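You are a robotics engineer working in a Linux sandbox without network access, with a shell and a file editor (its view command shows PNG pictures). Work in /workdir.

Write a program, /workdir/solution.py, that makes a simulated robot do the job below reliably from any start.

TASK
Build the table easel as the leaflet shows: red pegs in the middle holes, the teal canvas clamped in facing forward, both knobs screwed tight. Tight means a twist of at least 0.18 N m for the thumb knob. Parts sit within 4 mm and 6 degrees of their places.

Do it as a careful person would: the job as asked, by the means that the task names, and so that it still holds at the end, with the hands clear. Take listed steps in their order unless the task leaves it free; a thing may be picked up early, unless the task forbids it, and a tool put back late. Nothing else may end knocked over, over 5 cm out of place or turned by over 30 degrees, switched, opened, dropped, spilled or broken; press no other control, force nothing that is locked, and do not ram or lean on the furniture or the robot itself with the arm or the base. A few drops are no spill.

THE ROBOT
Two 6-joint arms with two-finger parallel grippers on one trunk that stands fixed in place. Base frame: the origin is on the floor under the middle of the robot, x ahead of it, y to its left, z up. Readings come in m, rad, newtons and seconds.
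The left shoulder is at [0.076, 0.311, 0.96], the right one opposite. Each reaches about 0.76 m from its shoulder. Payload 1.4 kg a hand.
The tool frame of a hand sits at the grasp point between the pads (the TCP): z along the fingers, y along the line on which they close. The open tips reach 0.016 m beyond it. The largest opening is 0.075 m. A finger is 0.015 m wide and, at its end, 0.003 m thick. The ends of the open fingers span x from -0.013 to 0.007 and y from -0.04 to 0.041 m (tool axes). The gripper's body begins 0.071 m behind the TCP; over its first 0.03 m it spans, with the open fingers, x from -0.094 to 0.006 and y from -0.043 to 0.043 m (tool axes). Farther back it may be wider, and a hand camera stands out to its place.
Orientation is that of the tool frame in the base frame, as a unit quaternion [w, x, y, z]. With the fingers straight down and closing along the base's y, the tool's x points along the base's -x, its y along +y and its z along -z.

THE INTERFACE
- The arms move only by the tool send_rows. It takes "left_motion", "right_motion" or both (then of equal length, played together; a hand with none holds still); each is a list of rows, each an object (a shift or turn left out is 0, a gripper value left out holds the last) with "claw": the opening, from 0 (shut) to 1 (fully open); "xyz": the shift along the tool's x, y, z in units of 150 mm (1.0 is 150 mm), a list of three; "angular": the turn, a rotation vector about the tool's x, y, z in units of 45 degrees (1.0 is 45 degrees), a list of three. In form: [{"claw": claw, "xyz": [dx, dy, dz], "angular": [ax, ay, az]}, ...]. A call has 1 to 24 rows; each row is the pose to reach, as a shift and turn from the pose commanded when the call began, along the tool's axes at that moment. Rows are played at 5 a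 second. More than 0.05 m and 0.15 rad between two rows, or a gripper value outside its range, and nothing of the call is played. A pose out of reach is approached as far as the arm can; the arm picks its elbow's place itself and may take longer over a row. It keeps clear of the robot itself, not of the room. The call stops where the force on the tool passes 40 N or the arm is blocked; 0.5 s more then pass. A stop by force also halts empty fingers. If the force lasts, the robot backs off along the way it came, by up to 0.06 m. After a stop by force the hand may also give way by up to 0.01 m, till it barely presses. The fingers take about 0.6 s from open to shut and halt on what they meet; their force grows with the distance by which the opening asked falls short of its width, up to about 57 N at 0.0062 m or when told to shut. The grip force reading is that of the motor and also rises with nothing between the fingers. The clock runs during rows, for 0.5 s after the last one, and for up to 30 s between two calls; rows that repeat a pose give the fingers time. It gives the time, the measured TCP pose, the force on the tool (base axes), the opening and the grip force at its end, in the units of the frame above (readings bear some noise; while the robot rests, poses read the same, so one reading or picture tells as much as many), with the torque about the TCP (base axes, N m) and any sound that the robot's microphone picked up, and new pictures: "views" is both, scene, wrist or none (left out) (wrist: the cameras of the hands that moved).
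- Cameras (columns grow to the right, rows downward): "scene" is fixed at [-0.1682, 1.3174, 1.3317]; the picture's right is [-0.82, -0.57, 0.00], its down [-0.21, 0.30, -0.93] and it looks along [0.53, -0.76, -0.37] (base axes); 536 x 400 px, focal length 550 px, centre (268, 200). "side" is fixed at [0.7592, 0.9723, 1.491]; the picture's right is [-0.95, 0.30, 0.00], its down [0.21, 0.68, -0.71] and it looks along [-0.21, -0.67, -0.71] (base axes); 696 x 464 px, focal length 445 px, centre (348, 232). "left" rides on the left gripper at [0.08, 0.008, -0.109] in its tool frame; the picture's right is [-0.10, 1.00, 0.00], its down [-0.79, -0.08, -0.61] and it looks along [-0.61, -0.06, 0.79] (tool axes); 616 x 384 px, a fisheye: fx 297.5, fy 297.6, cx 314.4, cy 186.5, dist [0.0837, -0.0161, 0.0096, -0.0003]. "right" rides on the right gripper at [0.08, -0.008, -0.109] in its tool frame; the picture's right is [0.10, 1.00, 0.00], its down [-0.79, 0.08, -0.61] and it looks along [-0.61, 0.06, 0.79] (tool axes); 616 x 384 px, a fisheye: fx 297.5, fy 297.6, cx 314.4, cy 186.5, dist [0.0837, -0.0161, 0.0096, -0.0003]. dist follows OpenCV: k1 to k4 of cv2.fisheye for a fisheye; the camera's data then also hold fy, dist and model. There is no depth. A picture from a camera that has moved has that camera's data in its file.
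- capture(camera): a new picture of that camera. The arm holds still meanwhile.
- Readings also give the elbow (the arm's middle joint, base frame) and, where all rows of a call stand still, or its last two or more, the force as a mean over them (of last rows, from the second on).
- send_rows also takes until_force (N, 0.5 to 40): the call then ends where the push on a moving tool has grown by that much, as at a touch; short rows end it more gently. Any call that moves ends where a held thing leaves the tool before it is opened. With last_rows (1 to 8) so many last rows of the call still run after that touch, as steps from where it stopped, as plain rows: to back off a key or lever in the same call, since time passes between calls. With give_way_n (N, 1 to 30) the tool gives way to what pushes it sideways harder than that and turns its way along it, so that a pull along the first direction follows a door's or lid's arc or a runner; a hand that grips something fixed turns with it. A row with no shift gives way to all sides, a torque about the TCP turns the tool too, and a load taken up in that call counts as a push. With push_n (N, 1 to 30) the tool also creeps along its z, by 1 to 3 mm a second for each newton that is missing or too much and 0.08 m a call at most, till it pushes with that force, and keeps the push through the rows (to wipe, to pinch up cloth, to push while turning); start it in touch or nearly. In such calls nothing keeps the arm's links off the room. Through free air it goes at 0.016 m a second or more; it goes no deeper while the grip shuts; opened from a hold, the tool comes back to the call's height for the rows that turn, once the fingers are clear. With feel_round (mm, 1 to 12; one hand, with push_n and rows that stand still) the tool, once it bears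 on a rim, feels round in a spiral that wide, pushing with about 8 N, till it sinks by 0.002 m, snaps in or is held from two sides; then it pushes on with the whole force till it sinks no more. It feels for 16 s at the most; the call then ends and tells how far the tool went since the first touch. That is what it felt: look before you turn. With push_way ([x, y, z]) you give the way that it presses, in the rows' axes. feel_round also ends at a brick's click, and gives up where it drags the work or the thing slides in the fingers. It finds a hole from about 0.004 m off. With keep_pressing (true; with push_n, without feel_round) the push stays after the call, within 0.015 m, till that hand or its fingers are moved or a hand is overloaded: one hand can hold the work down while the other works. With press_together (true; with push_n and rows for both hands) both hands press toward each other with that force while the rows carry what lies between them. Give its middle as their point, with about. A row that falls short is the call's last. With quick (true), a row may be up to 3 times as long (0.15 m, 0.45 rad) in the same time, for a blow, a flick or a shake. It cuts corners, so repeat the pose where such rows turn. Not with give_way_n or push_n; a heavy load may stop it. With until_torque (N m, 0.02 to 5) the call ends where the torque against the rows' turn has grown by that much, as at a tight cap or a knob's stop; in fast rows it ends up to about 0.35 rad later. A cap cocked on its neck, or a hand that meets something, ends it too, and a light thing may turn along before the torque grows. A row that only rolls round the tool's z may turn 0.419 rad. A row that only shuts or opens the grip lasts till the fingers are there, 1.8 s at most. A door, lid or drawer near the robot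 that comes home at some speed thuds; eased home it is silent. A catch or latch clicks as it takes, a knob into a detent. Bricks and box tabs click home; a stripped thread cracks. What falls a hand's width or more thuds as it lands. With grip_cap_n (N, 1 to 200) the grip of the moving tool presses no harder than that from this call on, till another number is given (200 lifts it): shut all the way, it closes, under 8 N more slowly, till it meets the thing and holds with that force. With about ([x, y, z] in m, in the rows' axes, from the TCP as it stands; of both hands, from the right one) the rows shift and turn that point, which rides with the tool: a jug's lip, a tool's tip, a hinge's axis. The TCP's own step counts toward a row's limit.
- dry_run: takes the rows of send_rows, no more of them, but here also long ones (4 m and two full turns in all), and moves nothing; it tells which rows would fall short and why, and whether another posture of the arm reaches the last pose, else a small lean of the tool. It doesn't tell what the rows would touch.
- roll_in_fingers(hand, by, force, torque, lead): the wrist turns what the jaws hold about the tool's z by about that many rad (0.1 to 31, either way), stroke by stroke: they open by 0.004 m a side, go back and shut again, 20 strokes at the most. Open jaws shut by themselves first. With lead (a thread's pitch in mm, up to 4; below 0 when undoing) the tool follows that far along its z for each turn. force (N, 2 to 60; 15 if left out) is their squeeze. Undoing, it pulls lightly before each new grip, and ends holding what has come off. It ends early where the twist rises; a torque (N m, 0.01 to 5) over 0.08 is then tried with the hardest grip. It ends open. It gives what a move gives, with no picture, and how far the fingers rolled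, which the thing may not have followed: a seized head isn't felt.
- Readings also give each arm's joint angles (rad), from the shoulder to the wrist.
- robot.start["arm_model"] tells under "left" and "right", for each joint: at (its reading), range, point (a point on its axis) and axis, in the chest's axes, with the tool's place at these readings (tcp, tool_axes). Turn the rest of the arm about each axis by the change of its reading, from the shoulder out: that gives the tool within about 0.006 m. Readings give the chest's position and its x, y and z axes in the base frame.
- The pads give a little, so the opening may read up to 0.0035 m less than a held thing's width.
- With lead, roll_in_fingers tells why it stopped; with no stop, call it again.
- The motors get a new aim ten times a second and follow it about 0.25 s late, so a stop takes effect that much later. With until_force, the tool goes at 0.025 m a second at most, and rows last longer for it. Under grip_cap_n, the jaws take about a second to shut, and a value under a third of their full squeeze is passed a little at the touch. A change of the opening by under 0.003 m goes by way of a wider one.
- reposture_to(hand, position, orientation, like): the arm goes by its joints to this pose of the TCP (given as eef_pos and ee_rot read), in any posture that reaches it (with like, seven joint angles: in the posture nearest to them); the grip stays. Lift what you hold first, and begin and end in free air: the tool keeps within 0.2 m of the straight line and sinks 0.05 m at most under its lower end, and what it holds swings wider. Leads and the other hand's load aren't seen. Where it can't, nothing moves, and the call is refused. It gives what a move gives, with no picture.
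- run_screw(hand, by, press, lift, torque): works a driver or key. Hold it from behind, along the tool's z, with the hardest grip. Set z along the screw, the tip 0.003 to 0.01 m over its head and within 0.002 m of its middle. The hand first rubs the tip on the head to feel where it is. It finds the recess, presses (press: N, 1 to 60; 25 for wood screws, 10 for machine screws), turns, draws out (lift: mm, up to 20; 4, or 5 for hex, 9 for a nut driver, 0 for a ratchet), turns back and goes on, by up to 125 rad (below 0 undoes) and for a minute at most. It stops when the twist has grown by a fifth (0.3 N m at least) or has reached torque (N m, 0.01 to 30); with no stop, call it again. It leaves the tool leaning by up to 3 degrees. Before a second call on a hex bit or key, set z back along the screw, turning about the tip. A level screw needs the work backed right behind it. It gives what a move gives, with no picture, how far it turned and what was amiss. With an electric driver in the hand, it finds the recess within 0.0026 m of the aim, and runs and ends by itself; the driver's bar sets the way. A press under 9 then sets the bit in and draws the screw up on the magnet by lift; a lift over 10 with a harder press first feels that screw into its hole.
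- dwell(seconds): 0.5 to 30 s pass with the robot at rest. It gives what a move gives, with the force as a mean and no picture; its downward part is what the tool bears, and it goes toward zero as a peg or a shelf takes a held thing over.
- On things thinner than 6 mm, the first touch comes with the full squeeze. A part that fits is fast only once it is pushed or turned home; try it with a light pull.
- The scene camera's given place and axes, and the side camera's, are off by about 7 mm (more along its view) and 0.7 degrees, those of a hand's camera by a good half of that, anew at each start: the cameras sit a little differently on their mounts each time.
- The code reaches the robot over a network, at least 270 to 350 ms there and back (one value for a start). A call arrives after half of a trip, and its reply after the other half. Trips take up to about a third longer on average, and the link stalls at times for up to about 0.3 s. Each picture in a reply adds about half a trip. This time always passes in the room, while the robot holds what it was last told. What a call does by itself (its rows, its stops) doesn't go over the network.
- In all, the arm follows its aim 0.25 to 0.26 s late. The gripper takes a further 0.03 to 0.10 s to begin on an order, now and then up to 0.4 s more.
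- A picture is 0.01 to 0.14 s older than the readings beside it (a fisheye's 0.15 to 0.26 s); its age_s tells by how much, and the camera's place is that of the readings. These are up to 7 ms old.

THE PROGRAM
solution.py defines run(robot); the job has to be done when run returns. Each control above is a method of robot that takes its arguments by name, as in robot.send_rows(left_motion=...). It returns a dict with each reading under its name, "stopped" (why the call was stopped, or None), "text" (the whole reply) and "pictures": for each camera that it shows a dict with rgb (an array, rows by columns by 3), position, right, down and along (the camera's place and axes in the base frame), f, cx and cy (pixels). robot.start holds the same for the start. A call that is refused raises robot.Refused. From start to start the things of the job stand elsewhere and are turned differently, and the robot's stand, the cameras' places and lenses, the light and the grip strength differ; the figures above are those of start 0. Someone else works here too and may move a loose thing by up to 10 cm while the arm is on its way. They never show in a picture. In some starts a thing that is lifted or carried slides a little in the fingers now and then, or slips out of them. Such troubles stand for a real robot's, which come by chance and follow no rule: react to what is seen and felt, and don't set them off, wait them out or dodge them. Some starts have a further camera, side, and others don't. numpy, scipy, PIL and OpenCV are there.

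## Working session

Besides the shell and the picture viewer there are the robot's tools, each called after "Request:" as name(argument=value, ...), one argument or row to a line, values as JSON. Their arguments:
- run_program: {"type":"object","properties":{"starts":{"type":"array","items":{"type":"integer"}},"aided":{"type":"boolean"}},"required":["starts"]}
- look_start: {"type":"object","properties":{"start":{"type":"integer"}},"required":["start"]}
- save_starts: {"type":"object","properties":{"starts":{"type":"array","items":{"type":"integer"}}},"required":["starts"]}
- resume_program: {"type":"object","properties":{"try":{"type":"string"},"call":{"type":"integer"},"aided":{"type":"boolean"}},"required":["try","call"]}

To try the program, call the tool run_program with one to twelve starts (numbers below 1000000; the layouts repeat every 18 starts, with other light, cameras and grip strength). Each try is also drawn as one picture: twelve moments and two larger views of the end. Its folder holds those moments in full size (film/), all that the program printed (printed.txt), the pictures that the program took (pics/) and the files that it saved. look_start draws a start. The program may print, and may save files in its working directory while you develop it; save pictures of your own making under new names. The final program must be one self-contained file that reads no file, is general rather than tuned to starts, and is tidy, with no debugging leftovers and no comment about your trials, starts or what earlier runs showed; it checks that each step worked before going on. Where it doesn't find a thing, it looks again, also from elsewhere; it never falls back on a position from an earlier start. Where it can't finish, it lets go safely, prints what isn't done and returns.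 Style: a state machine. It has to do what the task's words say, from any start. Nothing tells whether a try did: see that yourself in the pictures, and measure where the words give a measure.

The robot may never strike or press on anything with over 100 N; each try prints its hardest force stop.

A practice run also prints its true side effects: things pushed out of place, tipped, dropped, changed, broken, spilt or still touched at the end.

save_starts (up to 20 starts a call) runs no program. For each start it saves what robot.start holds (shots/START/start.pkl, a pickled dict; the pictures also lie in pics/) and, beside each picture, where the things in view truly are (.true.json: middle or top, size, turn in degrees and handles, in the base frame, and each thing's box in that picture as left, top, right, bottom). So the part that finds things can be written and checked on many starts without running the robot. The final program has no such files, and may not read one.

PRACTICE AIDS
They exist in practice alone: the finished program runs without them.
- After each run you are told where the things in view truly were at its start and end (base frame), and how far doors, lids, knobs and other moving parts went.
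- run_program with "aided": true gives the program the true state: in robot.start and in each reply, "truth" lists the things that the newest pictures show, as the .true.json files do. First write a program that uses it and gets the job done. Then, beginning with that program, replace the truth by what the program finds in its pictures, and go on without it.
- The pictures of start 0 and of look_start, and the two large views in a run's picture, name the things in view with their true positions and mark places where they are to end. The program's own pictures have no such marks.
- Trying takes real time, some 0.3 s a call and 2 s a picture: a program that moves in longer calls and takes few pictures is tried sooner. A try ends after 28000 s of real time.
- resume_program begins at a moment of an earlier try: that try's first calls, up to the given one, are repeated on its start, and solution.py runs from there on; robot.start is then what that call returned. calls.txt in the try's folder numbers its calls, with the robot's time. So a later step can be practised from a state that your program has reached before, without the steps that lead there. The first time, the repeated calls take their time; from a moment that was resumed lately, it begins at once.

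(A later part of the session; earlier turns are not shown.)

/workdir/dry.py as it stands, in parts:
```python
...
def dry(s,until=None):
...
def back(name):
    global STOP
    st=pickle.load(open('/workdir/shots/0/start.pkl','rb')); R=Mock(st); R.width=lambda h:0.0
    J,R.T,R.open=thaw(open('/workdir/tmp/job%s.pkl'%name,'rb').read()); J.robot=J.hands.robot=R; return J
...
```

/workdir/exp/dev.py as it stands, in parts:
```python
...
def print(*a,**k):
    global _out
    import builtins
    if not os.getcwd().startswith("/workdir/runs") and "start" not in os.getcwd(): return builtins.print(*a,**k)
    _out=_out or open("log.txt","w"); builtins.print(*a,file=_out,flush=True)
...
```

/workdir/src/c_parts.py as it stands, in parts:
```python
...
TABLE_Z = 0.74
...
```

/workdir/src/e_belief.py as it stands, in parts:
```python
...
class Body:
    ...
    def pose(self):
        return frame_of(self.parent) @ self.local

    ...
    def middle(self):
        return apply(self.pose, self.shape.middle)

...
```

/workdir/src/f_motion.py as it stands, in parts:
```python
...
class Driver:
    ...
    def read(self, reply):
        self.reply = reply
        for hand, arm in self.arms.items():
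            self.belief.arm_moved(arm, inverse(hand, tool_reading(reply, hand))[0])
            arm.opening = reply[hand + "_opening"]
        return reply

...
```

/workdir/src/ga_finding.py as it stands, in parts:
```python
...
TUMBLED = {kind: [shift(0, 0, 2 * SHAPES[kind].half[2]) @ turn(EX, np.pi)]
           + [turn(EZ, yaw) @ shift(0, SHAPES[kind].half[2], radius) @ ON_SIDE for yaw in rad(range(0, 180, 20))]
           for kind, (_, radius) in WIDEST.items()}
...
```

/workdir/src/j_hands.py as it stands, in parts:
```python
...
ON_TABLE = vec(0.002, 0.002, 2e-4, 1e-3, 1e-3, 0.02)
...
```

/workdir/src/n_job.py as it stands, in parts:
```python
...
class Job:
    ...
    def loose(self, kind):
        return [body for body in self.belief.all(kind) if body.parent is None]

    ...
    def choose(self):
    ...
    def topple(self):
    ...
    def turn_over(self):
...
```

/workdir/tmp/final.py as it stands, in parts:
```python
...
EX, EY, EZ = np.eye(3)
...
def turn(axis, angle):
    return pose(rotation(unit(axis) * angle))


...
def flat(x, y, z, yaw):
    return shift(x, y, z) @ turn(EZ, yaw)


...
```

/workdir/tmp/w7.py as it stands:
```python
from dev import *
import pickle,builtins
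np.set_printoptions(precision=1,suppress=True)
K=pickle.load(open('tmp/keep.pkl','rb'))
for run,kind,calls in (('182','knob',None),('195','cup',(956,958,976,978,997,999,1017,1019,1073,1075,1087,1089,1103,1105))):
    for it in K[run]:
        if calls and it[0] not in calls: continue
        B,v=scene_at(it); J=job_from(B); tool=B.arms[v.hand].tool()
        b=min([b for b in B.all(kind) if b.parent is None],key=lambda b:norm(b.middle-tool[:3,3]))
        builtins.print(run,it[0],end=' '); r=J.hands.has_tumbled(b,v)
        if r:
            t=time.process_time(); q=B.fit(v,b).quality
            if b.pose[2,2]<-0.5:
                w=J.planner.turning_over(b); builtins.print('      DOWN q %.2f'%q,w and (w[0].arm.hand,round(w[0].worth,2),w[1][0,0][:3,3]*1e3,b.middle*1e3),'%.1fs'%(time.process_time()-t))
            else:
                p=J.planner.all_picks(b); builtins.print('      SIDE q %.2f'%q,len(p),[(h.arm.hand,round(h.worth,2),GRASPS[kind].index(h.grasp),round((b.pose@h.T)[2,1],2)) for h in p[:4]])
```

```bash
cd /workdir && cat dev.py | head -20; head -c 600 sv.py; head -c 600 mock.py; cat b.sh; sed -n 1,75p src/n_job.py; grep -n "def choose" -A40 src/n_job.py
```

```text
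# offline helpers that work with the real modules
import sys; sys.path.insert(0,'/workdir/src')
from lg import *
import glob,os
import re
for _f in sorted(glob.glob('/workdir/src/*.py')): exec(compile(re.sub(r'^from [a-z]_\w+ import \*','',open(_f).read(),flags=re.M),_f,'exec'))
from truth import things
import time
import time as _time
KIND={'easel foot':'foot','easel upright':'upright','stop peg':'peg','palette cup':'cup','easel ledge':'ledge','teal canvas':'canvas','canvas clamp':'clamp','head rail':'rail','thumb knob':'knob','peg block':'peg block','canvas block':'canvas block','easel leaflet':'leaflet'}
def true_pose(x):
    c=x['centre'];y=rad(x['yaw']);k=KIND[x['name']]
    if k=='upright': return flat(c[0],c[1],0.747,y)@turn(EX,-np.pi/2)@shift(0,0,-0.1335)
    if k=='peg': return flat(*c,y)@turn(EX,PEGSIGN*rad(x['tilt']))@shift(0,0,0.002)
    return flat(c[0],c[1],x['foot_top_z'][0],y)
PEGSIGN=-1
def pic(p): return {**p,'rgb':img(p)[:,:,::-1]} if 'png' in p else p
def overlay(B,view,s=2,bodies=None,box=None,gamma=0.75,fingers=False,none=False):
    im=cv2.resize((255*(view.image[:,:,::-1]/255).clip(0,1)**gamma).astype(np.uint8),None,fx=s,fy=s,interpolation=cv2.INTER_CUBIC)
    C=B.camera(view); eye=C[:3,3]
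exec(open("/workdir/dev.py").read())
def survey_data(run):
    L=load(run); st=L[0][2]; B=start_belief(st); th={(x['name'],tuple(x['centre'])):x for x in st.get('truth',[])}
    V=[view_of(B,h,st['pictures'][h]) for h in HANDS]
    for name,kw,r in L[1:]:
        if name=='capture':
            h=kw['camera']; V.append(view_of(B,h,r['pictures'][h])); th.update({(x['name'],tuple(x['centre'])):x for x in r.get('truth',[])})
            if len(V)==14: break
        elif name=='send_rows':
            for h in HANDS: B.arms[h].q=inverse(h,meas(r,h))[0]
    return B,V,list(th.values()),st
RUNS=['01# a kinematic stand-in for the robot: catches crashes of the code, shows planning failures
exec(open("/workdir/dev.py").read())
import time as _time
class Mock:
    class Refused(Exception): pass
    def __init__(s,start):
        s.start=start; s.calls=0; s.T={h:tool_reading(start,h) for h in HANDS}; s.open={h:0.0749 for h in HANDS}; s.t=0; s.last={}; s.texts=['','']; s.width=lambda h:0.02
    def reply(s):
        r={'stopped':None,'text':'','time_s':s.t,'truth':[]}
        for h in HANDS:
            q=Rotation.from_matrix(s.T[h][:3,:3]).as_quat(); r.update({h+'_eef_pos':s.T[h][:3,3],h+'_ee#!/bin/bash
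cd /workdir; python3 build.py src/*.py exp/logger.py exp/dev.py exp/job.py $@
from m_pushing import *

# ---------------------------------------------------------------- the job, as a state machine

MOST_TROUBLES, MOST_STEPS, MOST_PUSHES, MOST_SECONDS = 12, 70, 12, 4800
SHIFT_ALLOWED, PEG_IN, PEG_FULLY_IN = 0.0028, 0.0016, 0.0013
TURN_ALLOWED = {"upright": rad(4), "ledge": rad(6), "canvas": rad(3.5), "clamp": rad(4), "rail": rad(4)}


def fitting_of(hands, body, place):
    manner = Pressing if place.covered else {"canvas": Leaning, "knob": Screwing}.get(place.kind, Fitting)
    return manner(hands, body, place)


class State(enum.Enum):
    """Each state is the method of Job with its name, and returns the next state."""
    SURVEY = "find all things on the table"
    CHOOSE = "decide what is to be done next"
    SEARCH = "look for a thing that is not where it was"
    TOPPLE = "lay an upright flat that rests on its narrow side"
    TURN_OVER = "right a knob or a cup that is upside down"
    SWEEP = "push a part to where a hand can take it"
    ARRANGE = "slide the easel to where the hands can work on it"
    CLEAR = "move a part out of the way"
    FETCH = "pick up the next part"
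    PUT_DOWN = "put a held part back on the table"
    FIT = "put the held part into its place"
    CHECK = "see whether the part is home, and push it home if not"
    TIGHTEN = "screw a knob tight"
    TIDY = "push a block back to where it stood"
    INSPECT = "look the finished easel over"
    RECOVER = "get the hands free after a trouble"
    LEAVE = "let go, take the hands away and report"
    DONE = "done"


class Job:
    def __init__(self, robot):
        self.robot, self.hands = robot, Hands(robot)
        self.belief, self.planner, self.arms = self.hands.belief, self.hands.planner, self.hands.arms
        self.steps = leaflet_steps()
        self.places = sum(self.steps, [])
        self.place, self.hold, self.fitting, self.obstacle = self.places[0], None, None, None
        self.shunned, self.keep_out, self.goal, self.arranged = [], [], None, False
        self.views, self.due = [], None
        self.count = collections.Counter()

    def run(self):
        state = State.SURVEY
        while state is not State.DONE:
            self.count["steps", self.place] += 1
            self.note(state)  #D
            try:
                state = getattr(self, state.name.lower())()
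            except Exception as trouble:
                print(f"At {self.hands.reply['time_s']:.0f} s, while trying to {state.value}: {trouble}")
                self.explain(trouble)  #D
                self.count["troubles", self.place] += 1
                state = State.LEAVE if self.worn_out() else State.RECOVER

    def worn_out(self):
        return (self.count["troubles", self.place] > MOST_TROUBLES or self.hands.reply["time_s"] > MOST_SECONDS
                or self.count["steps", self.place] > MOST_STEPS * (1 + (self.place is self.places[0])))

    # ---- what is known

    def held(self):
        return next((body for body in self.belief.bodies if isinstance(body.parent, Arm)), None)

    def lost(self):
        return [body for body in self.belief.bodies
                if body.missed >= LOST and body.kind != "leaflet" and body is not self.held()]

    def loose(self, kind):
        return [body for body in self.belief.all(kind) if body.parent is None]
193:    def choose(self):
194-        if not self.count["surveyed"]:
195-            return State.SURVEY
196-        if self.worn_out():
197-            return State.LEAVE
198-        if self.held() and self.held() is self.due and self.belief.foot.missed < LOST:
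199-            return State.FIT
200-        if self.lost():
201-            return State.SEARCH
202-        for place in self.places:
203-            if place.kind == "canvas" and place.done and not self.is_home(place) and not self.given_up(place):
204-                place.done = False
205-        places = self.open_places()
206-        if places and self.place not in places:
207-            self.place, self.shunned = places[0], []
208-        unswept = places and not self.place.body and not self.count["swept", self.place]
209-        if self.held() and not (unswept and self.held().kind == "upright"):
210-            return State.PUT_DOWN
211-        if self.on_edge() and not self.held():
212-            return State.TOPPLE
213-        if self.upside_down() and not self.held():
214-            return State.TURN_OVER
215-        if unswept:
216-            return State.SWEEP
217-        if places and self.place.body:
218-            return State.TIGHTEN if self.place.kind == "knob" else State.CHECK
219-        if self.strayed_blocks() and self.count["tidied"] < 8:
220-            return State.TIDY
221-        return State.FETCH if places else State.INSPECT
222-
223-    # ---- getting parts and easel within reach
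224-
225-    def topple(self):
226-        body = self.on_edge()[0]
227-        options = [(hold, rolled) for rolled in (moved(body.pose @ turn(EZ, s * rad(50)), 0.0035 * EZ) for s in BOTH)
228-                   for hold in self.planner.holds_along(body, pick_path(body.pose) + [rolled], 0.003, NARROW_GRASPS)]
229-        if not options:
230-            return self.shove(body, "rests on its narrow side where no hand can lay it flat")
231-        hold, rolled = max(options, key=lambda option: option[0].worth)
232-        self.hold = body, hold.arm, hold.grasp
233-        self.hands.topple(body, hold, rolled)
```

```bash
cd /workdir && export OMP_NUM_THREADS=1 OPENBLAS_NUM_THREADS=1 PYTHONPATH=$PYTHONPATH:/workdir && cat > tmp/x1.py <<'E'
import sys
which=sys.argv[1]; sys.argv=sys.argv[:1]
__name__='x'
exec(open('/workdir/dry.py').read())
import builtins
def fix(J):
    for b in J.belief.bodies:
        if not hasattr(b,'fallen'): b.fallen=False
if which=='a':
  for kind in ('cup','knob'):
    J=back('3_F10' if kind=='cup' else '3_F8'); fix(J)
    b=J.loose(kind)[0]; P=flat(*b.middle[:2],TABLE_Z,0)@TUMBLED[kind][0]; J.belief.attach(b,None,P,ON_TABLE) if hasattr(J.belief,'attach') else None
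    builtins.print(kind,b.pose[2,2],J.choose())
    t=time.process_time()
    try: builtins.print(J.turn_over(), b.pose[2,2], b.middle*1e3, time.process_time()-t)
    except Exception:
        import traceback; traceback.print_exc()
else:
    J=back('3_F0'); fix(J)
    b=J.loose('upright')[0]; P=b.pose@turn(EZ,np.pi/2); P[2,3]=TABLE_Z+0.010; J.belief.attach(b,None,P,ON_TABLE)
    builtins.print(J.choose())
    try: builtins.print(J.topple(), b.pose[2]*1e3)
    except Exception:
        import traceback; traceback.print_exc()
E
grep -n "    def " src/e_belief.py | sed -n 14,50p; (timeout 45 python3 tmp/x1.py a 2>&1 | tail -20) & (timeout 45 python3 tmp/x1.py b 2>&1 | tail -12; timeout 25 python3 tmp/w7.py 2>&1 | tail -8); wait
```

```text
145:    def __init__(self, mounts):
154:    def reset(self, slots, spread):
158:    def all(self, kind):
161:    def placed(self, without=()):
166:    def held(self, arm):
169:    def add(self, kind, T, doubt):
173:    def suppose(self, kind, T, doubt, number=MOST_BODIES - 1):
181:    def lacking(self, bodies):
191:    def foot(self):
194:    def block_under(self, body):
197:    def riders(self, body):
202:    def put(self, body, parent, T, doubt):
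210:    def loosen(self, body, doubt, axes=None):
218:    def arm_moved(self, arm, q):
229:    def jacobian(self, thing, pivot, with_mount=False):
239:    def camera(self, view):
244:    def scenery(self, view, without=None):
248:    def fit(self, view, body):
262:    def learn(self, fit, body=None):
276:    def learn_seated(self, body, depth):
283:    def correct(self, change):
289:    def observe(self, view, bodies, needed=None):
306:    def fit_more_widely(self, view, body, fit, easel_seen):
321:    def unsettle(self, body):
333:    def seat_camera(self, view):
Traceback (most recent call last):
  File "/workdir/tmp/x1.py", line 20, in <module>
    b=J.loose('upright')[0]; P=b.pose@turn(EZ,np.pi/2); P[2,3]=TABLE_Z+0.010; J.belief.attach(b,None,P,ON_TABLE)
                                                                              ^^^^^^^^^^^^^^^
AttributeError: 'Belief' object has no attribute 'attach'
Traceback (most recent call last):
  File "/workdir/tmp/x1.py", line 15, in <module>
    try: builtins.print(J.turn_over(), b.pose[2,2], b.middle*1e3, time.process_time()-t)
                        ~~~~~~~~~~~^^
  File "/workdir/src/n_job.py", line 237, in turn_over
    body = self.upside_down()[0]
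           ~~~~~~~~~~~~~~~~~~^^^
IndexError: list index out of range
Traceback (most recent call last):
  File "/workdir/tmp/x1.py", line 15, in <module>
    try: builtins.print(J.turn_over(), b.pose[2,2], b.middle*1e3, time.process_time()-t)
                        ~~~~~~~~~~~^^
  File "/workdir/src/n_job.py", line 237, in turn_over
    body = self.upside_down()[0]
           ~~~~~~~~~~~~~~~~~~^^^
IndexError: list index out of range
  misplacement canvas [  -0.0   -0.5   -2.5] 1.6
cup 1.0 State.FETCH
  misplacement canvas [  -0.0   -0.5   -2.5] 1.6
knob 0.9999999999999998 State.FETCH
      DOWN q 0.61 ('right', np.float64(0.99), array([ 444.8, -142. ,  800.8]), array([ 448.6, -148.6,  754.1])) 0.1s
195 1087   tumbled? cup [41 41 52  9 10  0  1  2  2  1 -1  3]
      DOWN q 0.55 ('right', np.float64(0.99), array([ 442.6, -142.9,  800.8]), array([ 446.4, -149.5,  754. ])) 0.1s
195 1089   tumbled? cup [45 45 51 17 21  4 10 11  6  3  2  0]
      DOWN q 0.55 ('right', np.float64(0.99), array([ 442.6, -142.9,  800.8]), array([ 446.4, -149.5,  754. ])) 0.1s
195 1103   tumbled? cup [95 95 82 15 20 21 24 26 25 29 24 26]
195 1105   tumbled? cup [75 74 75 15 15 22 20 25 28 27 27 28]
      DOWN q 0.79 ('right', np.float64(0.99), array([ 443.5, -140.7,  800.8]), array([ 447.3, -147.2,  754.2])) 0.1s
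```

```bash
cd /workdir && export OMP_NUM_THREADS=1 OPENBLAS_NUM_THREADS=1 PYTHONPATH=$PYTHONPATH:/workdir && sed -i "s/J.belief.attach(b,None,P,ON_TABLE) if hasattr(J.belief,'attach') else None/J.belief.put(b,None,P,ON_TABLE)/; s/J.belief.attach/J.belief.put/" tmp/x1.py; (timeout 30 python3 tmp/x1.py a 2>&1 | tail -20) & (timeout 30 python3 tmp/x1.py b 2>&1 | tail -12); wait; python3 -c "import ast;ast.parse(open('solution.py').read())"; grep -c "#D\|truth\|open(" solution.py; tail -12 solution.py
```

```text
State.TOPPLE
  grip miss [   0.0    0.0    0.0    0.0   -0.0   -0.0]
  opening 13.0
State.CHOOSE [   0.0 1000.0    0.0  747.0]
    quality = self.confirm(arm, body, NO_FIT)
  File "/workdir/src/j_hands.py", line 192, in confirm
    if body.kind in WIDEST and body.fallen and body.parent is None and self.has_tumbled(body, self.views[arm]):
                                                                       ~~~~~~~~~~~~~~~~^^^^^^^^^^^^^^^^^^^^^^^
  File "/workdir/src/j_hands.py", line 177, in has_tumbled
    evidence, lines = support(belief, [view], kind, T, doubt)
                      ~~~~~~~^^^^^^^^^^^^^^^^^^^^^^^^^^^^^^^^
  File "/workdir/src/ga_finding.py", line 117, in support
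    fits = [belief.fit(view, body) for view in views]
            ~~~~~~~~~~^^^^^^^^^^^^
  File "/workdir/src/e_belief.py", line 249, in fit
    camera = self.camera(view)
  File "/workdir/src/e_belief.py", line 240, in camera
    arm = self.arms[view.hand]
                    ^^^^^^^^^
AttributeError: 'types.SimpleNamespace' object has no attribute 'hand'
  misplacement canvas [  -0.0   -0.5   -2.5] 1.6
cup -1.0 State.TURN_OVER
  misplacement canvas [  -0.0   -0.5   -2.5] 1.6
knob -1.0 State.TURN_OVER
0
            try:
                step()
            except Exception as trouble:
                print(f"Trouble while leaving: {trouble}")
        undone = [place.kind for place in self.places if not place.done or not self.is_home(place)]
        undone += [f"{block.kind} back in its place" for block in self.strayed_blocks()]
        print("Not done: " + ", ".join(undone) if undone else "The easel is built.")
        return State.DONE


def run(robot):
    Job(robot).run()
```

```bash
cd /workdir && export OMP_NUM_THREADS=1 OPENBLAS_NUM_THREADS=1 PYTHONPATH=$PYTHONPATH:/workdir && cp -r src old/src21 && cp solution.py old/solution21.py && sed -i "s/^import builtins/import builtins; Hands.has_tumbled=lambda *a:False/" tmp/x1.py && timeout 20 python3 tmp/x1.py a 2>&1 | tail -20
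```

```text
  File "/workdir/src/f_motion.py", line 325, in hover
    self.glide(arm, goal, step)
    ~~~~~~~~~~^^^^^^^^^^^^^^^^^
  File "/workdir/src/f_motion.py", line 321, in glide
    return self.play(arm, Q + (give(arm, Q, *push) if push else 0), **options)
           ~~~~~~~~~^^^^^^^^^^^^^^^^^^^^^^^^^^^^^^^^^^^^^^^^^^^^^^^^^^^^^^^^^^
  File "/workdir/src/f_motion.py", line 257, in play
    return self.send(arm, poses, **options)
           ~~~~~~~~~^^^^^^^^^^^^^^^^^^^^^^^
  File "/workdir/src/f_motion.py", line 230, in send
    raise Trouble(f"the jaws are empty: the {held.kind} has slipped out")
x.Trouble: the jaws are empty: the knob has slipped out
  misplacement canvas [  -0.0   -0.5   -2.5] 1.6
cup -1.0 State.TURN_OVER
  grip miss [  -0.0    0.0   -0.0   -0.0    0.0    0.0]
  opening 37.0
  misplacement canvas [  -0.0   -0.5   -2.5] 1.6
knob -1.0 State.TURN_OVER
  grip miss [  -0.0   -0.0    0.0    0.0   -0.0    0.0]
  opening 26.2
```

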